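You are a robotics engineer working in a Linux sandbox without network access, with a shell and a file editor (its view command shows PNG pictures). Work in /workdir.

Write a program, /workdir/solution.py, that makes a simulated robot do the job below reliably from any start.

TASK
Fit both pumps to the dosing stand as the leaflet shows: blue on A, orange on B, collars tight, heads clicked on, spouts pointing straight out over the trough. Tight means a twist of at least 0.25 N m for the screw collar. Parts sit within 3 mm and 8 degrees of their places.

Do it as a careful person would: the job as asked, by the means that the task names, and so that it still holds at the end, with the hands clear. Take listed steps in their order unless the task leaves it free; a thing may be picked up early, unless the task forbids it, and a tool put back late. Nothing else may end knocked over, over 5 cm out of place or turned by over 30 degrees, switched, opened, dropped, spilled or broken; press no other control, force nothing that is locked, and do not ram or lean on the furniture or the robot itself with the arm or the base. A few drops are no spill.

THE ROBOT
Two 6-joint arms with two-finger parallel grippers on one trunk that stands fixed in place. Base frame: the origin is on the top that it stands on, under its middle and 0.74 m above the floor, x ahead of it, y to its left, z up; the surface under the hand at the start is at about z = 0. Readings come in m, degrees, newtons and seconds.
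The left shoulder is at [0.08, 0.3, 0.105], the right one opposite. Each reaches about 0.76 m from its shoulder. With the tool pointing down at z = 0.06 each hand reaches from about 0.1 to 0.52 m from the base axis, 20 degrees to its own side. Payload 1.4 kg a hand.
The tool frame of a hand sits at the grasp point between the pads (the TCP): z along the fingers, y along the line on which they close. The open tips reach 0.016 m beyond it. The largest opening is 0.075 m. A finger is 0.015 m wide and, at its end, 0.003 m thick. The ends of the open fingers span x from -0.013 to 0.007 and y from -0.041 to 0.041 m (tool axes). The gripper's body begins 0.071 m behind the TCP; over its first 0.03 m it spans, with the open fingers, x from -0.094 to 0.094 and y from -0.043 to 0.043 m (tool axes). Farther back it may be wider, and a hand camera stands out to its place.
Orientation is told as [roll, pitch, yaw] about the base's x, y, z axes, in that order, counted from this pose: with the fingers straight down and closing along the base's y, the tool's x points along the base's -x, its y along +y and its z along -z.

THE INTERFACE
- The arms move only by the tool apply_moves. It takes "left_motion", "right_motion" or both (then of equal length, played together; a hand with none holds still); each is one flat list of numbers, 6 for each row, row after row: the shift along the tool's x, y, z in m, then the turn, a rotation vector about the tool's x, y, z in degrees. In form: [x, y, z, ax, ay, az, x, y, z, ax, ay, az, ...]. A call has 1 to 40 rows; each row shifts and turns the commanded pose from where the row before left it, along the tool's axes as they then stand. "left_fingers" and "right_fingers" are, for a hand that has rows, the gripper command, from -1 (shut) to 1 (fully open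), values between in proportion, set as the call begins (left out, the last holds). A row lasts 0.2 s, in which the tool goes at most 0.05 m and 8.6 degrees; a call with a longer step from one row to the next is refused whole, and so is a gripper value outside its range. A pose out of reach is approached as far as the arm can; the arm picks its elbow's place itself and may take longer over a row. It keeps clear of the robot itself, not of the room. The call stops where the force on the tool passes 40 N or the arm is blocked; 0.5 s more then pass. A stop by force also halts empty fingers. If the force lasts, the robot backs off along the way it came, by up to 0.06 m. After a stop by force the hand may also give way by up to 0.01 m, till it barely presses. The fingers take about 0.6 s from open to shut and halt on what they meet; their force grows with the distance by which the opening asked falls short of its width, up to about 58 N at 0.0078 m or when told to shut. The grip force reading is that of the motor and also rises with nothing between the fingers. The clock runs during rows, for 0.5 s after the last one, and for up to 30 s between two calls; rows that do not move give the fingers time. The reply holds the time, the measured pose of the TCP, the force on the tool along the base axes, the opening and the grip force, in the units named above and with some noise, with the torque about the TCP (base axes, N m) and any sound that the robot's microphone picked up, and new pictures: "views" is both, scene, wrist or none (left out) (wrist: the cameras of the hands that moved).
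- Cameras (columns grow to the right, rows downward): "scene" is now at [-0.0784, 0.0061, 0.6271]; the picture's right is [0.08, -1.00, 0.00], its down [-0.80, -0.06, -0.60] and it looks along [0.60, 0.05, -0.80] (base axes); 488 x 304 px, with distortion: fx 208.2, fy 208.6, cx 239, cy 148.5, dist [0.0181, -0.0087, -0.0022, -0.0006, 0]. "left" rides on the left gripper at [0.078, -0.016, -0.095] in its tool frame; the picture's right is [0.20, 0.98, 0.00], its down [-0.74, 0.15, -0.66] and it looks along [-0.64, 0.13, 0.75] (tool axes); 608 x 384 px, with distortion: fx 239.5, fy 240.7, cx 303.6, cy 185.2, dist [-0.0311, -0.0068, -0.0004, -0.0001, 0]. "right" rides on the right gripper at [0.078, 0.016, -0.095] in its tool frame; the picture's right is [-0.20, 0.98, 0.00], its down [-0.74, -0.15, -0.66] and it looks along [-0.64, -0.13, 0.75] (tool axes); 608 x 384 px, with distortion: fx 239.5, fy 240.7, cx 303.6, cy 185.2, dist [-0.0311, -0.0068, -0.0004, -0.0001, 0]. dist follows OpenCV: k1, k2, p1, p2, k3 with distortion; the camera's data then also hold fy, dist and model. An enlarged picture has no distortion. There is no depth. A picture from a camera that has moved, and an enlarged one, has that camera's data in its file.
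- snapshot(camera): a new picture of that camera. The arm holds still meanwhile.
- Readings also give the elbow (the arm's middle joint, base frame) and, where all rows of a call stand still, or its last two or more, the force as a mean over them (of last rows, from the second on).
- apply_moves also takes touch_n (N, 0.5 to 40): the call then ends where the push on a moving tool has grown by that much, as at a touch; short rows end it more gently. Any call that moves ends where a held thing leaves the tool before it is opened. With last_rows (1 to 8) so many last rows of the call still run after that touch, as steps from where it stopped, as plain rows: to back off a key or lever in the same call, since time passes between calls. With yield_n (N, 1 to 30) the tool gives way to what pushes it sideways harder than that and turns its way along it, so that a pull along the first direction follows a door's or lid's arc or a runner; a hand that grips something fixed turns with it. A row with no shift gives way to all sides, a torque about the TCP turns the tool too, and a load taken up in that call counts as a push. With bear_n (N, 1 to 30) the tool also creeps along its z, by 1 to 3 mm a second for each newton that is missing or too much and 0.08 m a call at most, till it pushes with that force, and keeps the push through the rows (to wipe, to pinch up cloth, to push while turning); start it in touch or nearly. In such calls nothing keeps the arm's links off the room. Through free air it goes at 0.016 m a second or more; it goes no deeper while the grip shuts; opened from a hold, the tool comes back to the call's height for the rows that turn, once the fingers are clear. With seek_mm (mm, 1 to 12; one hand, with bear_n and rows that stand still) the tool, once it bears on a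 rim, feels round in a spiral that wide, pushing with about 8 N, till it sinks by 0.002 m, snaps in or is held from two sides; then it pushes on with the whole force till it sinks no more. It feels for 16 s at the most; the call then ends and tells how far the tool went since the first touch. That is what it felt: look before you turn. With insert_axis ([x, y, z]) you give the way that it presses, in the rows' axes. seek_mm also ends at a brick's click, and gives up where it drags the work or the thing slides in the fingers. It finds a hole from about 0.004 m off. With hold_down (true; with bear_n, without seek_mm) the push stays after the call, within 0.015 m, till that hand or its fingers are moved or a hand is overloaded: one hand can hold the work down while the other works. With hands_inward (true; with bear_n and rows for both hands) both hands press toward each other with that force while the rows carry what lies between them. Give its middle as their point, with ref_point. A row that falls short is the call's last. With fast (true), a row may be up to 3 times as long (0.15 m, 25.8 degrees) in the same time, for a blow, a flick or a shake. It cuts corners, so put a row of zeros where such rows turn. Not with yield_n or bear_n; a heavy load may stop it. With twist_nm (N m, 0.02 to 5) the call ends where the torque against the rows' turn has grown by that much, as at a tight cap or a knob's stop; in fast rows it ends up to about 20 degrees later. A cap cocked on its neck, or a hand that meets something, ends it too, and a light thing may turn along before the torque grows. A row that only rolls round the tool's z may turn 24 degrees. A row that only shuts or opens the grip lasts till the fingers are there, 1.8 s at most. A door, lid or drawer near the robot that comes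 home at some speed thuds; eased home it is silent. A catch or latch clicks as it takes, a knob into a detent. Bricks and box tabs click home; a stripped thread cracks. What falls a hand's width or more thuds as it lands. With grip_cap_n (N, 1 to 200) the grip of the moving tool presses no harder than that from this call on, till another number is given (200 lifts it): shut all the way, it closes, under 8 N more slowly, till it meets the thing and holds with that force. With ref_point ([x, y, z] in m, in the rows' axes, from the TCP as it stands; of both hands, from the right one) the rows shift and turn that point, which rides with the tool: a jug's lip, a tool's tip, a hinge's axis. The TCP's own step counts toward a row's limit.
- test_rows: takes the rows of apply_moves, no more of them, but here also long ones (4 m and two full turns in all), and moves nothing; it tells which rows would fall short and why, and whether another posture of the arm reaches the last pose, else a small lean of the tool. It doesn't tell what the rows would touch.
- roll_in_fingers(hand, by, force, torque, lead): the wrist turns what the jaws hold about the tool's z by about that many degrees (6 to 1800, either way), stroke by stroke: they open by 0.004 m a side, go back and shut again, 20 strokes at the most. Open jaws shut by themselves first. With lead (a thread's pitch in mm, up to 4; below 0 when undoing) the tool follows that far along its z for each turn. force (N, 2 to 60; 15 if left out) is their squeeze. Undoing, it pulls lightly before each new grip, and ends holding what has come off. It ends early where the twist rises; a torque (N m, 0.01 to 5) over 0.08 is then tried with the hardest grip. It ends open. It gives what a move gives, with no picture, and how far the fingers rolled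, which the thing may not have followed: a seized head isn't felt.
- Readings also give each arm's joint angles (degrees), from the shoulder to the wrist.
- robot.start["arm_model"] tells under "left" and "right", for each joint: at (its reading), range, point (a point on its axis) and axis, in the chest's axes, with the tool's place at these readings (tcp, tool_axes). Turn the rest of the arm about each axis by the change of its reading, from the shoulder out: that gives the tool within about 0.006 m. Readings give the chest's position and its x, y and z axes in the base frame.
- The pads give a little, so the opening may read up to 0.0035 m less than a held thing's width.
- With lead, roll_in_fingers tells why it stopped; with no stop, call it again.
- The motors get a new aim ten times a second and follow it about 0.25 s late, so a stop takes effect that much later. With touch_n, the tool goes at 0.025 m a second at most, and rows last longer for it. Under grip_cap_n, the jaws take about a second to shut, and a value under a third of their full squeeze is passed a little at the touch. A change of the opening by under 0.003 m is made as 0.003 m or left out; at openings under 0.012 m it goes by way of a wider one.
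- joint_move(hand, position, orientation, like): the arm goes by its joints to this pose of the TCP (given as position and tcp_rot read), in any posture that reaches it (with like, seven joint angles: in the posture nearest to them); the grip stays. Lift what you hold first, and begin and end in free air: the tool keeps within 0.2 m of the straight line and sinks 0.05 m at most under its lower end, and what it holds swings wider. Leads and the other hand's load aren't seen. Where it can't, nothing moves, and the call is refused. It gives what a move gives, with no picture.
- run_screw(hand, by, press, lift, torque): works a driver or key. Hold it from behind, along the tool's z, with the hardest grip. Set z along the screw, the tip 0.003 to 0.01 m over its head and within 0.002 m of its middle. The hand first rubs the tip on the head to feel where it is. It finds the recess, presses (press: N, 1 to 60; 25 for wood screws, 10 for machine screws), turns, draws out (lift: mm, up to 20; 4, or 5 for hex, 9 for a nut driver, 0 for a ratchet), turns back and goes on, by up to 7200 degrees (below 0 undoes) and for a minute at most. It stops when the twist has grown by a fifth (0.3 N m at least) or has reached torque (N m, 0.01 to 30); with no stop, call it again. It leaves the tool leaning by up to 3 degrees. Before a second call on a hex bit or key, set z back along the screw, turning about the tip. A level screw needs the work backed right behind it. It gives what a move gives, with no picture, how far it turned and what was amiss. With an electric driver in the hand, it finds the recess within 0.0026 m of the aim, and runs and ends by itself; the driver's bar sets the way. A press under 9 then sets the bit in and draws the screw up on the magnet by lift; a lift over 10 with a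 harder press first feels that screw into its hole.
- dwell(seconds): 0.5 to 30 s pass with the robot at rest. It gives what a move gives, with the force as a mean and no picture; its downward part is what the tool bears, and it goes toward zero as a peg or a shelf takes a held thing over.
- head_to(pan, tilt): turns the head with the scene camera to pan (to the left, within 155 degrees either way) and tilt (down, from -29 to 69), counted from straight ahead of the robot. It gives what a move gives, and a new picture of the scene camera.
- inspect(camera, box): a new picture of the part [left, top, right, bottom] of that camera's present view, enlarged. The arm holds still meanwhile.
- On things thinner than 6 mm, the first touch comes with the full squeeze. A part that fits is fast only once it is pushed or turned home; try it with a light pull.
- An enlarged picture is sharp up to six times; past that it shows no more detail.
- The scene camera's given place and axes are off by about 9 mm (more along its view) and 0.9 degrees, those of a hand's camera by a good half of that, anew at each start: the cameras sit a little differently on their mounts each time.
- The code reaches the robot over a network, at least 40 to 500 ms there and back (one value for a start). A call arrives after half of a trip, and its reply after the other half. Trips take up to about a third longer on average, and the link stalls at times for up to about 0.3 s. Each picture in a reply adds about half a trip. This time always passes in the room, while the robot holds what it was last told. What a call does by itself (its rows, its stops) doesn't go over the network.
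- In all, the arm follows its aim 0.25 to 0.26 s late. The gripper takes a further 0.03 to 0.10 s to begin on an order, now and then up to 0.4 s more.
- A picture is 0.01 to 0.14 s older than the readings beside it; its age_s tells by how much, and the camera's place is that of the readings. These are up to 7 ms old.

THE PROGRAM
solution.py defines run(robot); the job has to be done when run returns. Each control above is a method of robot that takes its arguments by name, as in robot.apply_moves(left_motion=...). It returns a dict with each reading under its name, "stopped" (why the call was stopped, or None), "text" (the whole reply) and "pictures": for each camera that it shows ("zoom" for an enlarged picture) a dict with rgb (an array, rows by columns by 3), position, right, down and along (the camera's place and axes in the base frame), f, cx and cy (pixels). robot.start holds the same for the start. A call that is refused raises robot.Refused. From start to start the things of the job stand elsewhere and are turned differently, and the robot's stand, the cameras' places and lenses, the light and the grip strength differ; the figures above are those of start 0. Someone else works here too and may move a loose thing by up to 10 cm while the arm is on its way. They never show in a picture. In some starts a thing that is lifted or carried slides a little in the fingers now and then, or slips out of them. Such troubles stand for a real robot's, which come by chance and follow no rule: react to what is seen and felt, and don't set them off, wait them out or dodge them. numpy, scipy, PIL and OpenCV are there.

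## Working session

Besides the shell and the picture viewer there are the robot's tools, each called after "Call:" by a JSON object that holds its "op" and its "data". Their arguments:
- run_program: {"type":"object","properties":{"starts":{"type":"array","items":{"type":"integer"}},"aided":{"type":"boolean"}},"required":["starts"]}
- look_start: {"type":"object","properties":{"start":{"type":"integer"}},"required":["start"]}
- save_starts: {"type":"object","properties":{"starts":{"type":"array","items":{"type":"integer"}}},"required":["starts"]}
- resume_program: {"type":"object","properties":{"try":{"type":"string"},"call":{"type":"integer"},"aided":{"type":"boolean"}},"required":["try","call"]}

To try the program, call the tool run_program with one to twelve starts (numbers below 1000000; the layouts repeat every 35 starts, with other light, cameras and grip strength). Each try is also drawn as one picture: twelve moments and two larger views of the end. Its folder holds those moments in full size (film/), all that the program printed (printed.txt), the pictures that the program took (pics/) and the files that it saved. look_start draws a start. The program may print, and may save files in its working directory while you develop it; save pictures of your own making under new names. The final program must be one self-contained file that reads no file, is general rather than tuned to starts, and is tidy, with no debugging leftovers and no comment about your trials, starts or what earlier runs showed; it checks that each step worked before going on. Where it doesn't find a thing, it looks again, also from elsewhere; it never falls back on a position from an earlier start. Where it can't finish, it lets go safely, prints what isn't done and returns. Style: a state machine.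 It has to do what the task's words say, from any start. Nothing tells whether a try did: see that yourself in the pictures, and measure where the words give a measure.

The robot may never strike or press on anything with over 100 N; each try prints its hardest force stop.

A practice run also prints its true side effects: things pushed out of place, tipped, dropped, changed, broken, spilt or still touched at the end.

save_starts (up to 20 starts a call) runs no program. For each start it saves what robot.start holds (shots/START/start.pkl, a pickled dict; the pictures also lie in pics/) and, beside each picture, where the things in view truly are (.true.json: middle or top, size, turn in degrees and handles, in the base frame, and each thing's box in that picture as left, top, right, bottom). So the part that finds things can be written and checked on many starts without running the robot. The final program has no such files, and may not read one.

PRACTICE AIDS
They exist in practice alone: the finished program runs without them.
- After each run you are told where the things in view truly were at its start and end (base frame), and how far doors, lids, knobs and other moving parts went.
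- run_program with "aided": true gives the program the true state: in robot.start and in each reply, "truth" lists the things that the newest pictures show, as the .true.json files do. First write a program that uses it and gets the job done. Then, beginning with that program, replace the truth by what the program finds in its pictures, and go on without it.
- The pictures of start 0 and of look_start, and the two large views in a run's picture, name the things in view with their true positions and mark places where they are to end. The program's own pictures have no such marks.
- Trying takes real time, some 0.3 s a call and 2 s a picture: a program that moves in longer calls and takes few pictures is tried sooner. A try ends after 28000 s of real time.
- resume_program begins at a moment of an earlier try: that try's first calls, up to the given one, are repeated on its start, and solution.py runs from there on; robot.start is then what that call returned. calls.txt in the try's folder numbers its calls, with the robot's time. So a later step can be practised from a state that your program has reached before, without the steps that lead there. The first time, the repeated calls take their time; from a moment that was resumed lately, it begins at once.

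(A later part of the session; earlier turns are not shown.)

```bash
cd /workdir; cat src/60_planner.py src/50_scene.py
```

```text
# ---------------------------------------------------------------- choosing grips and ways

CONTACT = 8 * MM    # How far beyond the TCP the fingers meet a part's axis.
SLACK = 10 * MM     # How much wider than a part the jaws stand while they pass it.
HOVER = 45 * MM
COLLAR_WIDTH = 47.4 * MM


class Grips:
    """All ways to hold a part by one of its cylinders: poses of the tool on the part, by lean and azimuth."""

    LEANS = np.arange(-120, 121, 8) * DEG
    AZIMUTHS = np.arange(0, 360, 10) * DEG

    def __init__(self, middle, width, best_lean, cost=0.0, for_fitting=True):
        self.middle, self.width, self.for_fitting = middle, width * MM, for_fitting
        self.tools = middle @ tool_pose(np.zeros(3), self.AZIMUTHS, self.LEANS[:, None]) @ shift(z=-CONTACT)
        leans = self.LEANS[:, None] + 0 * self.AZIMUTHS
        self.costs = cost + ((np.abs(leans) / DEG - best_lean) / 30) ** 2 + 0.7 * (leans < 0)


def grips_of(kind):
    if kind.name == 'barrel':
        return [Grips(shift(z=28 * MM), 14.8, 60), Grips(shift(z=41 * MM), 14.8, 60, 0.4),
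                Grips(shift(z=17 * MM), 14.8, 60, 0.4), Grips(shift(z=-24 * MM), 23, 80, 0.4, False),
                Grips(shift(z=-66 * MM), 7.5, 80, 2.0, False)]
    if kind.name == 'collar':
        return [Grips(shift(z=13.5 * MM), 47.4, 24),
                Grips(shift(z=6.5 * MM) @ spin(EX, np.pi), 47.4, 24, 0.0, False)]
    if kind.name == 'ring':
        return [Grips(shift(z=max(kind.height - 9 * MM, 12.5 * MM)), 26, 24)]
    return [Grips(shift(z=20 * MM), 36, 24),
            Grips(shift(38 * MM, 0, 16.8 * MM) @ spin(EY, -87.7 * DEG), 9.2, 85, 1.5, False)]


def postures_of(part):
    """The poses that a part may equally be said to have; a round one gets its x in a vertical plane."""
    pose = part.pose
    if part.kind.name == 'head':
        return [pose]
    pose = pose @ spin(EZ, heading(pose[2]))
    flipped = pose @ shift(z=part.kind.height + 0.5 * MM) @ spin(EX, np.pi)
    return [p for p in (pose, flipped) if p[2, 2] > -0.5] if part.kind.name == 'ring' else [pose]


def backed_off(tools, distance):
    """Tool poses moved as straight up as the open jaws allow."""
    closing = tools[..., :3, 1]
    return frame(origin=unit(EZ - closing * closing[..., 2:]) * distance) @ tools


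class Plan:
    """Which arm takes a part how; aside is the pose in which to set it down again, if it can't be fitted at once."""

    def __init__(self, cost, arm, pose, grips, index, aside=None):
        self.cost, self.arm, self.pose, self.grips, self.aside = cost, arm, pose, grips, aside
        self.tool = grips.tools.reshape(-1, 4, 4)[index]


class Planner:
    def __init__(self, scene):
        self.scene = scene

    def rate(self, arm, ways, opening, but=()):
        """The cost of passing through a few tool poses (first axis), for many choices; endless if impossible."""
        choices = ways.shape[1:-2]
        ways = ways.reshape(len(ways), -1, 4, 4)
        costs = np.full(ways.shape[1], np.inf)
        postures = arm.postures(ways)
        room = joint_room(postures).min(0) / DEG
        able = np.flatnonzero((room > 2.5) & (ways[..., 2, 2].max(0) < 0.3))
        if len(able):
            centres, radii = arm.balls(postures[:, able], opening)
            wanted = np.minimum(1.1 * MM + 1.1 * radii, 14 * MM)
            share = np.minimum(self.scene.clearance(centres, radii, but) / wanted, 1).min(0)
            reach = length(ways[0, able, :2, 3] - arm.mounting[:2, 3])
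            cost = (6 * (1 - share.min(1)) ** 2 + 0.5 * ((1 - share) ** 2).sum(1)
                    + (np.maximum(12 - room[able], 0) / 6) ** 2 + (np.maximum(reach - 0.35, 0) / 0.2) ** 2
                    + 0.25 * postures[0, able, 4] ** 2 + 0.05 * postures[0, able, 5] ** 2)
            costs[able] = np.where(share.min(1) > 0.25, cost, np.inf)
        return costs.reshape(choices)

    def rate_picks(self, arm, part, pose, grips, wanted):
        """The cost of each wanted grip on a part that lies so."""
        tools = grips.tools[wanted]
        balls = jaw_balls(grips.width + 1.5 * MM)
        gaps = [block.distance(np.eye(4), carry(tools, balls[:, :3])) - balls[:, 3] for block in part.kind.blocks]
        wanted = wanted.copy()
        wanted[wanted] = (np.min(gaps, (0, 2)) > 0) & (np.abs((pose @ tools)[:, 2, 1]) < 0.66)
        tools = pose @ grips.tools[wanted]
        costs = np.full(wanted.shape, np.inf)
        if len(tools):
            with part.supposed(pose):
                ways = np.array([backed_off(tools, distance) for distance in (0, 15 * MM, HOVER)])
                costs[wanted] = self.rate(arm, ways, grips.width + SLACK) + 3 * tools[:, 2, 1] ** 2
        return costs + grips.costs

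    def rate_seating(self, arm, part, tools, step, opening):
        """The cost of bringing a part down to its seat, which these tool poses have it in."""
        ways = np.array([shift(z=height) @ tools for height in np.linspace(0, step.entry + 10 * MM, 4)])
        return self.rate(arm, ways, opening, [part])

    def seatings(self, part, step):
        """For each arm and set of grips, what fitting the part costs with each grip."""
        result = []
        for arm, grips in itertools.product(self.scene.arms, grips_of(part.kind)):
            if grips.for_fitting:
                costs = self.rate_seating(arm, part, step.seat @ grips.tools, step, grips.width + SLACK)
                if part.kind.name != 'head':
                    costs = costs.min(1, keepdims=True) + np.zeros(costs.shape)
                result.append((arm, grips, costs))
        return result

    def direct(self, part, poses, seatings):
        """The best plan that fits a part without setting it down, if there is one."""
        plans = []
        for (arm, grips, seating), pose in itertools.product(seatings, poses):
            if np.isfinite(seating).any():
                costs = self.rate_picks(arm, part, pose, grips, np.isfinite(seating)) + seating
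                plans.append(Plan(costs.min(), arm, pose, grips, costs.argmin()))
        return min((plan for plan in plans if np.isfinite(plan.cost)), key=lambda plan: plan.cost, default=None)

    def stroke(self, collar, step):
        """The arm that best turns a collar, and the tool poses of one clockwise stroke, seen from the neck."""
        grips = grips_of(collar.kind)[0]
        seat = frame(self.scene.stand.pose[:3, :3], step.seat[:3, 3])
        choices = []
        for arm in self.scene.arms:
            ways = np.array([shift(z=height) @ seat @ grips.tools for height in (0, 10 * MM, 30 * MM, 55 * MM)])
            costs = self.rate(arm, ways, COLLAR_WIDTH + SLACK, [collar]) + grips.costs
            for count in range(3, 14):
                worst = np.max([np.roll(costs, k, 1) for k in range(count + 1)], 0) + 20 / count
                lean, first = np.unravel_index(worst.argmin(), worst.shape)
                choices.append((worst.min(), arm, grips.tools[lean, first - np.arange(count + 1)]))
        cost, arm, tools = min(choices, key=lambda choice: choice[0])
        if np.isinf(cost):
            raise Setback('neither hand can turn the collar')
        return arm, tools

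    def route(self, arm, goal):
        """Postures, one for each row, that take an arm and its load clear of everything to a posture."""
        stops = [arm.joints, goal]
        for end in (arm.joints, goal):
            stops += list(arm.postures(shift(z=np.array([0.03, 0.07, 0.11, 0.16])) @ arm.links(end)[-1]))
            stops += [end - (0, back, raised, 0, 0, 0) for back, raised in ((0.1, 0.1), (0.1, 0.3), (0.3, 0.3),
                                                                            (0.45, -0.2), (0.2, 0.7))]
            stops.append(np.array([end[0], -0.2, 1.25, 1.2, 0.5 * end[4], 0.7 * end[5]]))
        stops = stops[:2] + [stop for stop in stops[2:] if joint_room(stop) > 2 * DEG]
        least = min(4 * MM, self.gaps(arm, np.array(stops[:2])).min() - 1.5 * MM)
        queue, done = [(0.0, 0.0, True, [0])], set()
        while queue:
            _, cost, checked, path = heapq.heappop(queue)
            here = stops[path[-1]]
            if path[-1] in done:
                continue
            if not checked:
                leg = self.leg(stops[path[-2]], here, 0.4)
                gaps = self.gaps(arm, leg)
                if gaps.min() > least:
                    cost += effort(stops[path[-2]], here) * np.mean((np.maximum(25 - gaps / MM, 0) / 7) ** 2)
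                    heapq.heappush(queue, (cost + effort(here, goal), cost, True, path))
            elif path[-1] == 1:
                return np.vstack([[*self.leg(stops[a], stops[b], 1.0), stops[b]] for a, b in zip(path, path[1:])])
            else:
                done.add(path[-1])
                for k in set(range(len(stops))) - done:
                    further = cost + effort(here, stops[k]) + 0.5
                    heapq.heappush(queue, (further + effort(stops[k], goal), further, False, path + [k]))
        raise Setback(f'the {arm.name} arm has no free way')

    @staticmethod
    def leg(start, end, stride):
        count = 1 + int(effort(start, end) / stride)
        return np.linspace(start, end, count + 1)[1:]

    def gaps(self, arm, postures):
        """For each posture, how near the arm or its load comes to anything."""
        centres, radii = arm.balls(postures, arm.opening)
        if arm.load:
            points = arm.load.kind.shape.points
            points = carry(arm.links(postures)[-1] @ arm.load.local, points[::len(points) // 90])
            centres, radii = np.hstack([centres, points]), np.append(radii, np.zeros(points.shape[1]))
        return self.scene.clearance(centres, radii, [arm.load]).min(1)


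def effort(start, end):
    """About how many rows lie between two postures."""
    step = np.abs(end - start)
    turning = length([step[0] + step[5], step[4], (end - start)[1:4].sum()])
    return max(turning / (6 * DEG), length(step * (0.45, 0.45, 0.35, 0.24, 0.17, 0.05)) / (30 * MM))
# ---------------------------------------------------------------- the table and what is on it

PAINT_NAMES = {BLUE: 'blue', ORANGE: 'orange'}
RING_HEIGHTS = {BLUE: 12, ORANGE: 27}


class Scene:
    """Keeps track of all things, from whatever picture is handed in."""

    TILES = [grid([0.13, 0.52], [y - 0.2, y + 0.2], [0.0]) for y in (0.0, 0.32, -0.32)]
    STANDING = spread_of(np.array([8, 8, 0.15]), np.array([0.05, 0.05, 3]))

    def __init__(self, robot):
        self.room = Room()
        self.arms = [Arm(robot, self.room, name) for name in SIDES]
        lens = View(robot.head_to(pan=0, tilt=57)['pictures']['scene'])
        self.camera = Camera(robot, 'scene', lens, self.room, lens.told, spread_of(np.array([6, 6, 10]), 0.9))
        self.stand = Thing(self.room, stand_kind(), 'stand')
        self.boards = [Thing(self.room, board_kind(side), name + ' board') for name, side in SIDES.items()]
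        self.leaflet = Thing(self.room, leaflet_kind(), 'leaflet')
        self.ranges = {self.stand: ((0.12, 0.5), (-0.3, 0.31), (0, 360)),
                       self.boards[0]: ((0.15, 0.55), (-0.05, 0.51), (-138, -41)),
                       self.boards[1]: ((0.15, 0.55), (-0.5, 0.06), (-138, -41)),
                       self.leaflet: ((0.4, 0.75), (-0.35, 0.36), (-126, -50))}
        self.fixtures = list(self.ranges)
        self.barrels = self.pair(barrel_kind)
        self.rings = self.pair(lambda paint: ring_kind(paint, RING_HEIGHTS[paint]))
        self.heads = self.pair(head_kind)
        collar = collar_kind()
        self.collars = [Thing(self.room, collar, 'collar') for _ in PAINT_NAMES]
        self.parts = [*self.barrels.values(), *self.collars, *self.rings.values(), *self.heads.values()]
        for arm in self.arms:
            self.refine(arm.camera.lens, arm.fingers)

    def pair(self, kind_of):
        kinds = {paint: kind_of(paint) for paint in PAINT_NAMES}
        return {paint: Thing(self.room, kind, f'{PAINT_NAMES[paint]} {kind.name}') for paint, kind in kinds.items()}

    def things(self, but=()):
        return [thing for thing in self.fixtures + self.parts if thing.known and thing not in but]

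    def bodies(self, camera, but=()):
        """All that may hide something from that camera, as shapes with their poses in the room."""
        things = self.things(but) + [finger for arm in self.arms for finger in arm.fingers if finger not in but]
        return ([thing.body for thing in things] + [(FOOTING, np.eye(4))]
                + [body for arm in self.arms for body in arm.casings(camera)])

    def ground(self, points):
        """The height of the table or the board under each point."""
        height = np.zeros(points.shape[:-1])
        for board in self.boards:
            if board.known:
                height[(np.abs(carry(inverse(board.pose), points)[..., :2]) < (0.095, 0.1)).all(-1)] = BOARD_TOP
        return height

    def clearance(self, centres, radii, but=()):
        """How far each ball is from the nearest thing, up to 40 mm."""
        flat, radii = centres.reshape(-1, 3), np.broadcast_to(radii, centres.shape[:-1]).ravel()
        gaps = np.minimum(flat[:, 2] - radii, 40 * MM)
        squares = (flat ** 2).sum(1)
        for pose, blocks in [(np.eye(4), FOOTING_BLOCKS)] + [(t.pose, t.kind.blocks) for t in self.things(but)]:
            for block in blocks:
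                middle = carry(pose, block.pose[:3, 3])
                near = np.flatnonzero(squares - 2 * (flat @ middle) + middle @ middle
                                      < (block.radius + radii + gaps) ** 2)
                if len(near):
                    gaps[near] = np.minimum(gaps[near], block.distance(pose, flat[near]) - radii[near])
        return gaps.reshape(centres.shape[:-1])

    def showing(self, view, thing):
        """How many edge samples of a thing should show in a view, and which share of all that is."""
        to_camera = inverse(view.pose)
        others = [(shape, to_camera @ pose) for shape, pose in self.bodies(view.camera, [thing])]
        edges = Edges(view, thing.kind.shape, to_camera @ thing.pose, others)
        return len(edges.points), len(edges.points) / edges.expected

    def refine(self, view, things):
        """Learns from where these things show. Tells, for each that is in view, whether it was found."""
        to_camera = inverse(view.pose)
        shares = {thing: self.showing(view, thing) for thing in things}
        tracked = [thing for thing in things if shares[thing][0] >= 25]
        verdicts = {}
        while tracked:
            bodies = [(thing.kind.shape, to_camera @ thing.pose) for thing in tracked]
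            others = [(shape, to_camera @ pose) for shape, pose in self.bodies(view.camera, tracked)]
            gains = np.vstack([thing.gain_from(view.camera) for thing in tracked])
            prior = gains @ self.room.covariance @ gains.T + block_diag(*[self.blur(*body) for body in bodies])
            fit = best_fit(view, bodies, others, prior)
            if fit.support.min() >= 0.6:
                self.room.learn(gains, prior, fit.twists, fit.covariance)
                break
            worst = tracked.pop(fit.support.argmin())
            if shares[worst][1] > 0.3:
                verdicts[worst] = False
        return {**verdicts, **dict.fromkeys(tracked, True)}

    @staticmethod
    def blur(shape, pose):
        """The doubt that a good fit leaves, most of it in the distance."""
        sight = inverse(pose)[:3, 3] - shape.middle
        deep = np.concatenate([sight * (0.002 + 0.12 * MM / min(shape.radius, 0.05)), np.zeros(3)])
        return spread_of(0.1 + 0.3 * length(sight), 0.012 / shape.radius) + np.outer(deep, deep)

    def look(self, camera, things=None, points=None):
        return self.refine(camera.take(points), self.things() if things is None else things)

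    def look_at(self, camera, *things):
        """Looks closely at these things, and learns from all else that shows with them."""
        return self.look(camera, points=np.vstack([thing.corners for thing in things]))

    def find_fixtures(self):
        view = self.camera.take()
        verdicts = self.refine(view, [thing for thing in self.fixtures if thing.known])
        missing = [thing for thing in self.fixtures if not verdicts.get(thing, thing.known)]
        for thing in missing:
            thing.known = False
        for thing in missing:
            pose, support = find_fixture(view, thing.kind, *self.ranges[thing], self.bodies(self.camera, self.parts))
            thing.put(self.room, on_table(*pose[:2, 3], heading(pose[:, 0])), self.STANDING)
            thing.known = support > 0.6
        self.refine(view, [thing for thing in missing if thing.known])

    def loose_parts(self):
        return [part for part in self.parts if part.known and part.parent is self.room]

    def missing_parts(self):
        return [part for part in self.parts if not part.known]

    def survey(self):
        """Looks over the whole table with the head's camera."""
        self.find_fixtures()
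        views = [self.camera.take(tile) for tile in self.TILES]
        verdicts = [self.refine(view, self.things()) for view in views]
        for part in self.loose_parts():
            votes = [verdict[part] for verdict in verdicts if part in verdict]
            part.known = any(votes) or not votes
        self.find_parts(views)

    def sightings(self, view, paint, near=None):
        """For each patch of that paint, how each missing kind would explain it."""
        search = Search(view, self.bodies(view.camera), self.ground)
        kinds = dict.fromkeys(part.kind for part in self.missing_parts() if part.kind.paint == paint)
        patches = search.patches(paint) if kinds else []
        if near is not None:
            patches = [patch for patch in patches if length(view.ground(patch[0], near[2]) - near) < 0.045]
        found = [(kind, search.sighting(kind, *patch)) for patch in patches for kind in kinds]
        return [(sighting.score, kind, sighting, view) for kind, sighting in found if sighting]

    def find_parts(self, views):
        """Seeks the missing parts in these views, and confirms each find in an enlarged picture."""
        for paint in (BLUE, ORANGE, BLACK):
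            leads = [lead for view in views for lead in self.sightings(view, paint)]
            tried = []
            for score, kind, sighting, view in sorted(leads, key=lambda lead: -lead[0]):
                spot = carry(sighting.pose, kind.anchor)
                if score < 0.4 or all(part.kind is not kind for part in self.missing_parts()):
                    continue
                if any(length(spot - old) < 0.025 for old in tried):
                    continue
                tried.append(spot)
                close = view.camera.take(np.vstack([carry(sighting.pose, kind.shape.corners),
                                                    spot + grid([-0.04, 0.04], [-0.04, 0.04], [0])]))
                self.refine(close, self.things())
                score, kind, sighting, _ = max(self.sightings(close, paint, spot), key=lambda lead: lead[0],
                                               default=(0, None, None, None))
                if score > 0.66:
                    part = next(part for part in self.missing_parts() if part.kind is kind)
                    part.put(close.camera, inverse(close.pose) @ sighting.pose, sighting.covariance + spread_of(0.5, 1))
                    part.attach(self.room)
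                    part.known = True
```

```bash
cd /workdir; cat src/10_geometry.py src/20_mesh.py src/25_models.py src/27_robot_model.py
```

```text
import contextlib
import heapq
import itertools

import cv2
import numpy as np
from scipy.linalg import block_diag
from scipy.spatial.transform import Rotation

MM = 0.001
DEG = np.pi / 180
EX, EY, EZ = np.eye(3)


# ---------------------------------------------------------------- frames

def turn(vector):
    return Rotation.from_rotvec(vector).as_matrix()


def turn_of(matrix):
    return Rotation.from_matrix(matrix[..., :3, :3]).as_rotvec()


def frame(rotation=np.eye(3), origin=np.zeros(3)):
    """A pose, or a stack of them."""
    result = np.zeros(np.broadcast_shapes(np.shape(rotation)[:-2], np.shape(origin)[:-1]) + (4, 4))
    result[..., :3, :3], result[..., :3, 3], result[..., 3, 3] = rotation, origin, 1.0
    return result


def shift(x=0.0, y=0.0, z=0.0):
    return frame(origin=np.stack(np.broadcast_arrays(x, y, z), -1))


def spin(axis, angle):
    across = np.cross(np.eye(3), axis)
    angle = np.asarray(angle)[..., None, None]
    return frame(np.eye(3) + np.sin(angle) * across + (1 - np.cos(angle)) * (across @ across))


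def inverse(pose):
    return np.linalg.inv(pose)


def carry(pose, points):
    """Where points of a body lie when it has this pose, or each pose of a stack."""
    origin = pose[:3, 3] if pose.ndim == 2 else pose[..., None, :3, 3]
    return np.asarray(points) @ np.swapaxes(pose[..., :3, :3], -1, -2) + origin


def nudge(twist):
    """The frame of a small shift and turn, given as six numbers."""
    return frame(turn(twist[3:]), twist[:3])


def twist_of(pose):
    return np.concatenate([pose[:3, 3], turn_of(pose)])


def transfer(pose):
    """The matrix that takes a twist in this pose's axes to the same twist in its parent's."""
    result = block_diag(pose[:3, :3], pose[:3, :3])
    result[:3, 3:] = np.cross(pose[:3, 3], pose[:3, :3].T).T
    return result


def length(vector):
    return np.linalg.norm(vector, axis=-1)


def unit(vector):
    vector = np.asarray(vector, float)
    return vector / np.maximum(length(vector), 1e-12)[..., None]


def angle_between(a, b):
    return np.arctan2(length(np.cross(a, b)), np.dot(a, b))


def aligning(a, b):
    """The least rotation that takes direction a to direction b."""
    return turn(unit(np.cross(a, b)) * angle_between(a, b))


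def heading(vector):
    return np.arctan2(vector[1], vector[0])


def wrapped(angle):
    return (angle + np.pi) % (2 * np.pi) - np.pi


def blend(a, b, share):
    """The pose part of the way from a to b."""
    rotation = a[:3, :3] @ turn(turn_of(inverse(a) @ b) * share)
    return frame(rotation, a[:3, 3] + (b[:3, 3] - a[:3, 3]) * share)


def steps_between(a, b, stride, swing):
    """Poses after a up to b, none farther from the last than this stride and swing."""
    way = twist_of(inverse(a) @ b)
    count = 1 + int(max(length(way[:3]) / stride, length(way[3:]) / swing))
    return [blend(a, b, (k + 1) / count) for k in range(count)]


def on_table(x, y, yaw):
    return frame(turn(EZ * yaw), (x, y, 0.0))


def grid(*lines):
    return np.stack(np.meshgrid(*lines, indexing='ij'), -1).reshape(-1, len(lines))
# ---------------------------------------------------------------- shapes

BLUE, ORANGE, BLACK, WHITE, GREY, UNSEEN = range(6)

# For each paint, the mix of log red, green and blue that sets it off from what lies around it.
CONTRAST = np.array([[-1.8, 0, 1.8], [3.2, -3.2, 0], [-0.9, -0.9, 0], [0, 1.0, 2.4],
                     [-2.6, 0, 2.6], [0, 0, 0]], np.float32)


def circle(radius, z, count=40):
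    angles = np.arange(count) * 2 * np.pi / count
    return np.stack([radius * np.cos(angles), radius * np.sin(angles), np.full(count, z)], 1)


def lathe(profile, at=(0, 0, 0)):
    """The rings of a turned part; the profile (radius, height in mm) runs up its outside."""
    return np.array([circle(radius, z) for radius, z in profile]) + at


def slab(half_x, half_y, corner, profile, at=(0, 0, 0)):
    """The rings of a closed block; the profile gives inset and height in mm."""
    angles = np.linspace(0, np.pi / 2, 6) if corner else np.array([np.pi / 4])
    rings = []
    for inset, z in profile:
        radius = max(corner - inset, 0.05 if corner else 0.0)
        rings.append([(sx * (half_x - inset - radius) + radius * np.cos(angle + k * np.pi / 2),
                       sy * (half_y - inset - radius) + radius * np.sin(angle + k * np.pi / 2), z)
                      for k, (sx, sy) in enumerate([(1, 1), (-1, 1), (-1, -1), (1, -1)])
                      for angle in angles])
    return capped(np.array(rings)) + at


def pipe(path):
    """The rings of a round pipe along a path of (x, z, radius) in mm."""
    centres = np.array([(x, 0.0, z) for x, z, _ in path])
    steps = unit(np.diff(centres, axis=0))
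    ways = unit(np.vstack([steps[:1], steps[:-1] + steps[1:], steps[-1:]]))
    return capped(np.array([centre + circle(stop[2], 0, 20) @ [np.cross(EY, way), EY, way]
                            for centre, way, stop in zip(centres, ways, path)]))


def capped(rings):
    ends = [np.tile(ring.mean(0), (1, len(ring), 1)) for ring in (rings[0], rings[-1])]
    return np.concatenate([ends[0], rings, ends[1]])


class Shape:
    """A mesh made of stacks of rings, with sample points along all its edges."""

    def __init__(self, lofts, spacing=1.5, counts=None):
        edges, triangles = [], []
        for rings, paint in lofts:
            rings = np.asarray(rings, float) * MM
            ahead = np.roll(rings, -1, 1)
            normal = unit(np.cross(ahead[1:] - rings[:-1], rings[1:] - ahead[:-1]))
            coat = np.broadcast_to(np.reshape(paint, (-1, 1, 1)), normal.shape[:2] + (1,))
            edges.append(np.concatenate([rings[1:-1], ahead[1:-1], normal[:-1], normal[1:],
                                         coat[:-1], coat[1:]], 2).reshape(-1, 14))
            edges.append(np.concatenate([rings[:-1], rings[1:], np.roll(normal, 1, 1), normal,
                                         coat, coat], 2).reshape(-1, 14))
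            for corners in ((rings[:-1], ahead[:-1], ahead[1:]), (rings[:-1], ahead[1:], rings[1:])):
                triangles.append(np.stack(corners, 2).reshape(-1, 3, 3))
        triangles = np.concatenate(triangles)
        facing = np.cross(triangles[:, 1] - triangles[:, 0], triangles[:, 2] - triangles[:, 0])
        solid = length(facing) > 1e-10
        self.triangles, self.facing = triangles[solid], facing[solid]
        corners = self.triangles.reshape(-1, 3)
        self.corners = np.unique(corners.round(6), axis=0)
        self.middle = (corners.min(0) + corners.max(0)) / 2
        self.radius = length(corners - self.middle).max()

        edges = np.concatenate(edges)
        spans = length(edges[:, 3:6] - edges[:, :3])
        if counts is None:
            counts = np.where(spans > 1e-4, np.maximum(np.round(spans / (spacing * MM)), 1), 0).astype(int)
        self.counts = counts
        shares = np.concatenate([(np.arange(count) + 0.5) / count for count in counts if count])
        edges = np.repeat(edges, counts, 0)
        self.points = edges[:, :3] + (edges[:, 3:6] - edges[:, :3]) * shares[:, None]
        self.tangents = (edges[:, 3:6] - edges[:, :3]) / np.repeat(counts, counts)[:, None]
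        self.normals = edges[:, 6:12].reshape(-1, 2, 3)
        self.paints = edges[:, 12:].astype(int)
        self.sharp = (self.normals[:, 0] * self.normals[:, 1]).sum(1) < np.cos(50 * DEG)

    def edges_from(self, eye):
        """The samples on outlines and creases: index, whether on an outline, and paint."""
        front = np.einsum('nij,nj->ni', self.normals, eye - self.points) > 0
        outline = front[:, 0] != front[:, 1]
        paint = np.where(front[:, 0], self.paints[:, 0], self.paints[:, 1])
        index = np.flatnonzero((outline | (front.all(1) & self.sharp)) & (paint != UNSEEN))
        return index, outline[index], paint[index]


class Block:
    """A box with rounded upright edges (sizes in mm), for distances; a cylinder is one."""

    def __init__(self, half_x, half_y, corner, low, high, at=(0, 0, 0), rotation=np.eye(3)):
        self.pose = frame(rotation, np.multiply(at, MM)) @ shift(z=(low + high) / 2 * MM)
        self.half = np.array([half_x - corner, half_y - corner, (high - low) / 2]) * MM
        self.corner = corner * MM
        self.radius = np.hypot(length(self.half[:2]) + self.corner, self.half[2])

    def distance(self, pose, points):
        """From each point to this block on a body with that pose; below zero inside."""
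        out = np.abs(carry(inverse(pose @ self.pose), points)) - self.half
        side = corner_distance(out[..., 0], out[..., 1]) - self.corner
        return corner_distance(side, out[..., 2])


def corner_distance(a, b):
    return np.hypot(np.maximum(a, 0), np.maximum(b, 0)) + np.minimum(np.maximum(a, b), 0)


def drum(radius, low, high, at=(0, 0, 0), rotation=np.eye(3)):
    return Block(radius, radius, radius, low, high, at, rotation)
# ---------------------------------------------------------------- the things of the job (sizes in mm)

BOARD_TOP = 8 * MM
NECKS = {BLUE: np.array([-56.1, 30.1, 114]) * MM, ORANGE: np.array([64.0, 30.1, 114]) * MM}
TO_TROUGH = -EY


class Kind:
    """A kind of thing: its mesh, the blocks that enclose it, and how it may come to lie.

    Each rest is a rotation, the number of headings worth trying with it, and how unusual it is.
    A part's z is its axis, pointing up when it is fitted.
    """

    def __init__(self, name, paint, shape, blocks, rests=()):
        self.name, self.paint, self.shape, self.blocks, self.rests = name, paint, shape, blocks, rests
        self.anchor = shape.points[shape.paints[:, 0] == paint].mean(0)
        self.height = shape.corners[:, 2].max()


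def tipped(axis, degrees):
    return turn(axis * degrees * DEG)


def stand_kind():
    quarter = np.linspace(0, np.pi / 2, 5)
    wall = ([(9.1 * (1 - np.sin(a)), 15.3 - 9.2 * np.cos(a)) for a in quarter]
            + [(9.1 * (1 - np.cos(a)), 89.0 + 9.2 * np.sin(a)) for a in quarter])
    lofts = [(slab(120, 74.8, 0, [(0, 0), (0, 5.1)]), BLACK),
             (slab(104, 28, 0, [(0, 5), (0, 15)], (0, -41, 0)), UNSEEN)]
    blocks = [Block(120, 75, 0, 0, 6), Block(107, 30, 0, 0, 18, (0, -41, 0))]
    for paint, half in ((BLUE, 52.5), (ORANGE, 37.5)):
        at = NECKS[paint] / MM * (1, 1, 0)
        lofts += [(slab(half, 37.5, 9.2, wall, at), [UNSEEN] * 5 + [WHITE] * 6),
                  (lathe([(17.9, 98), (17.9, 113.9), (12.3, 113.9), (12.3, 98)], at), WHITE)]
        blocks += [Block(half, 37.5, 9, 0, 98, at), drum(18.5, 90, 114, at)]
    return Kind('stand', BLACK, Shape(lofts, 2.5), blocks)


def board_kind(side):
    tube, peg = (45 * side, 50, 0), (-45 * side, 60, 0)
    lofts = [(slab(94.4, 99.7, 0, [(0, 0), (0, 7)]), GREY),
             (lathe([(16.3, 7), (16.3, 110), (12.3, 110), (12.3, 8), (0, 8)], tube), GREY),
             (lathe([(3.7, 7), (3.7, 14), (0, 14)], peg), GREY)]
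    return Kind('board', GREY, Shape(lofts, 2.5),
                [Block(95, 100, 0, -20, 8), drum(16.5, 0, 110, tube), drum(4, 0, 15, peg)])


def leaflet_kind():
    slope, middle = tipped(EX, 60.3), (0, -19.5, 133.4)
    sheet = slab(211, 151.2, 0, [(0, -1), (0, 0)]) @ slope.T + middle
    return Kind('leaflet', WHITE, Shape([(sheet, WHITE)], 4), [Block(211, 152, 0, -40, 0, middle, slope)])


def barrel_kind(paint):
    profile = [(0, -96.6), (3.75, -96.6), (3.75, -52), (4.8, -52), (11.5, -40), (11.5, 0), (16.4, 0), (16.4, 3.2),
               (7.35, 3.2), (7.35, 49.8), (4.5, 49.8), (4.5, 58.8), (0, 58.8)]
    shape = Shape([(lathe(profile), [WHITE] * 5 + [paint] * 5 + [WHITE] * 2)])
    return Kind('barrel', paint, shape,
                [drum(4, -97, -50), drum(11.5, -48, 0), drum(16.5, 0, 3), drum(7.5, 0, 50), drum(4.6, 50, 59.5)],
                [(tipped(EY, 84), 48, 0), (np.eye(3), 1, 0.03)])


def collar_kind():
    profile = [(8.35, 17.8), (19, 17.8), (19, 0.5), (23.6, 0.5), (23.6, 19.5), (8.35, 19.5), (8.35, 17.8), (8.4, 17.8)]
    return Kind('collar', BLACK, Shape([(lathe(profile), BLACK)], 1.2), [drum(24, 0, 20)],
                [(np.eye(3), 1, 0), (tipped(EY, 17), 8, 0), (tipped(EY, 180), 1, 0.04), (tipped(EY, 90), 24, 0.1)])


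def ring_kind(paint, height):
    top = height - 0.5
    profile = [(8.3, height / 2), (8.3, 0.5), (12.85, 0.5), (12.85, top), (8.3, top), (8.3, height / 2)]
    return Kind('ring', paint, Shape([(lathe(profile), paint)], 1.0), [drum(13, 0, height)],
                [(np.eye(3), 1, 0), (tipped(EY, 30), 12, 0.02), (tipped(EY, 90), 25, 0.01)])


def head_kind(paint):
    profile = [(0, 9), (5.2, 9), (5.2, 0.2), (14.75, 0.2), (14.75, 21.3), (17.3, 23), (17.85, 24.7), (17.5, 26),
               (15.5, 27), (0, 27)]
    spout = pipe([(13, 17.8, 4.6), (63, 15.9, 4.6), (66, 13.8, 4.5), (68.6, 4.5, 4.5)])
    return Kind('head', paint, Shape([(lathe(profile), paint), (spout, paint)], 1.2),
                [drum(15, 0, 22), drum(18, 22, 27), drum(4.7, 10, 70, (0, 0, 18.3), tipped(EY, 92.3)),
                 drum(4.7, 4, 15, (68, 0, 0))],
                [(np.eye(3), 48, 0), (tipped(EX, 83), 48, 0.02), (tipped(EX, -83), 48, 0.02),
                 (tipped(EX, 180), 48, 0.05)])
# ---------------------------------------------------------------- the robot's build

SIDES = {'left': 1, 'right': -1}
WIDEST = 75 * MM
TOOL_DOWN = frame(np.diag([-1.0, 1.0, -1.0]))
JOINT_LOW = np.array([-148, -88, 2, -88, -88, -118]) * DEG
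JOINT_HIGH = np.array([148, 118, 175, 88, 88, 118]) * DEG
JOINT_AXES = np.array([EZ, EY, EY, EY, EX, EZ])
SHOULDER, UPPER_ARM, FOREARM, WRIST_DROP = (0.02, 0.105), 0.264, (-0.06, 0.245), 0.074
LINKS = [shift(), shift(SHOULDER[0], 0, SHOULDER[1]), shift(z=UPPER_ARM),
         shift(FOREARM[0], 0, FOREARM[1]) @ spin(EY, -np.pi), shift(z=-WRIST_DROP), shift()]
WRIST_TO_TOOL = shift(-0.044, 0, -0.1663) @ TOOL_DOWN
MASSES = [(1.5, 1, (0, 0, 0.13)), (1.0, 2, (-0.05, 0, 0.12)), (0.5, 3, (0.04, 0, -0.05)), (0.4, 4, (0, 0, 0)),
          (0.7, 5, (0, 0, -0.08))]


def link_poses(joints):
    """The six links and the tool, seen from the arm's foot, for one posture or a stack of them."""
    poses = [np.eye(4)]
    for link, axis, angle in zip(LINKS, JOINT_AXES, np.moveaxis(joints, -1, 0)):
        poses.append(poses[-1] @ link @ spin(axis, angle))
    return np.array(poses[1:] + [poses[-1] @ WRIST_TO_TOOL])


def solve_joints(tool):
    """The posture for a pose of the tool, seen from the arm's foot; out of reach, the elbow gets no number."""
    wrist = tool @ inverse(WRIST_TO_TOOL)
    x, y, z = np.moveaxis(wrist[..., :3, 3], -1, 0)
    swing = np.arctan2(y, x)
    rest = spin(EZ, -swing) @ wrist
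    pitch = np.arctan2(rest[..., 0, 2], rest[..., 2, 2])
    out = np.hypot(x, y) - SHOULDER[0] + WRIST_DROP * np.sin(pitch)
    up = z - SHOULDER[1] + WRIST_DROP * np.cos(pitch)
    forearm = np.hypot(*FOREARM)
    cosine = (out ** 2 + up ** 2 - UPPER_ARM ** 2 - forearm ** 2) / (2 * UPPER_ARM * forearm)
    bend = np.arccos(np.where(np.abs(cosine) <= 1, cosine, np.nan))
    shoulder = np.arctan2(out, up) - np.arctan2(forearm * np.sin(bend), UPPER_ARM + forearm * cosine)
    elbow = bend - np.arctan2(*FOREARM)
    return np.stack([swing, shoulder, elbow, pitch + np.pi - shoulder - elbow,
                     -np.arcsin(np.clip(rest[..., 1, 2], -1, 1)), np.arctan2(rest[..., 1, 0], rest[..., 1, 1])], -1)


def joint_room(joints):
    """How far the joint that is nearest to its limit is from it."""
    return np.nan_to_num(np.minimum(joints - JOINT_LOW, JOINT_HIGH - joints).min(-1), nan=-1.0)


def weight_torques(joints):
    """The torque that the arm's own weight puts on each joint."""
    poses = link_poses(joints)
    torques = np.zeros(joints.shape)
    for mass, link, middle in MASSES:
        for k in range(1, link + 1):
            lever = poses[link][..., :3, :] @ (*middle, 1.0) - poses[k][..., :3, 3]
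            axis = poses[k][..., :3, :3] @ JOINT_AXES[k]
            torques[..., k] += 9.8 * mass * (axis[..., 1] * lever[..., 0] - axis[..., 0] * lever[..., 1])
    return torques


def tool_pose(position, azimuth, lean):
    """The tool pointing down, then leant so that it points toward that azimuth with its camera below it."""
    return frame(origin=position) @ spin(EZ, azimuth) @ spin(EY, -np.asarray(lean)) @ TOOL_DOWN


# Sections of a finger, with the jaws shut: z, back and front x, inner and outer y.
FINGER_SECTIONS = np.array([(-66, -60, 7, 3.5, 25), (-47.2, -59.3, 7, 2.4, 21.2), (-12.3, -28, 7, 0.2, 6.8),
                            (16, -6, 5.5, 0, 2.9)])


def finger_kind(side):
    rings = [[(front, outer * side, z), (back, outer * side, z), (back, inner * side, z),
              (front, inner * side, z)][::side] for z, back, front, inner, outer in FINGER_SECTIONS]
    return Kind('finger', BLACK, Shape([(capped(np.array(rings)), [UNSEEN, UNSEEN, BLACK, BLACK, BLACK])], 0.7), [])


def casing(*slabs):
    return Shape([(rings, UNSEEN) for rings in slabs], 50)


def finger_balls():
    """Balls (x, y, z, radius) that fill the finger on the side of positive y."""
    balls = []
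    for z in (14.6, 10, 4, -3, -11, -19, -28, -38, -48, -58):
        back, front, inner, outer = (np.interp(z, FINGER_SECTIONS[:, 0], column) for column in FINGER_SECTIONS.T[1:])
        radius = (outer - inner) / 2
        back = -96 if z < -50 else back
        count = 2 + int((front - back - 2 * radius) / (6 + radius))
        balls += [(x, inner + radius, z, radius) for x in np.linspace(back + radius * 0.8, front - radius * 0.8, count)]
    return np.array(balls) * MM


FINGER_BALLS = finger_balls()
HAND_BALLS = np.vstack([grid([-78, -55, -31, -8], [-30, 0, 30], [-78], [21]),
                        grid([-44], [0], [-110, -140, -170, -200], [41]),
                        grid([20, 38, 56], [-10], [-106], [12]), [(85, -17, -103, 21)]]) * MM
LINK_BALLS = {2: grid([-60], [0], [70, 115, 160, 205, 245], [42]) * MM,
              3: np.array([(25, 0, -35, 42), (45, 0, -74, 42)]) * MM}
PALM = casing(slab(52, 60, 0, [(0, -92), (0, -58)], (-44, 0, 0)))
HAND_CASING = casing(slab(38, 38, 0, [(0, -215), (0, -90)], (-44, 0, 0)),
                     slab(52, 32, 0, [(0, -118), (0, -88)], (48, 0, 0)))
LINK_CASINGS = {0: casing(slab(48, 58, 0, [(0, 0), (0, 145)], (10, 0, 0))),
                1: casing(slab(38, 42, 0, [(0, 0), (0, 225)]), slab(45, 62, 0, [(0, 220), (0, 310)])),
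                2: casing(slab(40, 45, 0, [(0, -20), (0, 285)], (-55, 0, 0))),
                3: casing(slab(60, 42, 0, [(0, -112), (0, 35)], (25, 0, 0)))}
FOOTING = casing(*[slab(40, 106, 0, [(0, 0), (0, 8)], (60, y, 0)) for y in (-300, 300)],
                 slab(56, 56, 50, [(0, 0), (0, 20)]), slab(32, 24, 0, [(0, 0), (0, 200)], (-10, 0, 0)))
FOOTING_BLOCKS = [drum(56, 0, 25), Block(70, 35, 30, 0, 700, (-35, 0, 0)),
                  *[block for y in (-300, 300) for block in (Block(36, 101, 0, 0, 8, (60, y, 0)),
                                                             drum(65, 0, 150, (60, y, 0)))]]


def jaw_balls(opening):
    finger = FINGER_BALLS + (0, opening / 2, 0, 0)
    return np.vstack([finger, finger * (1, -1, 1, 1)])
```

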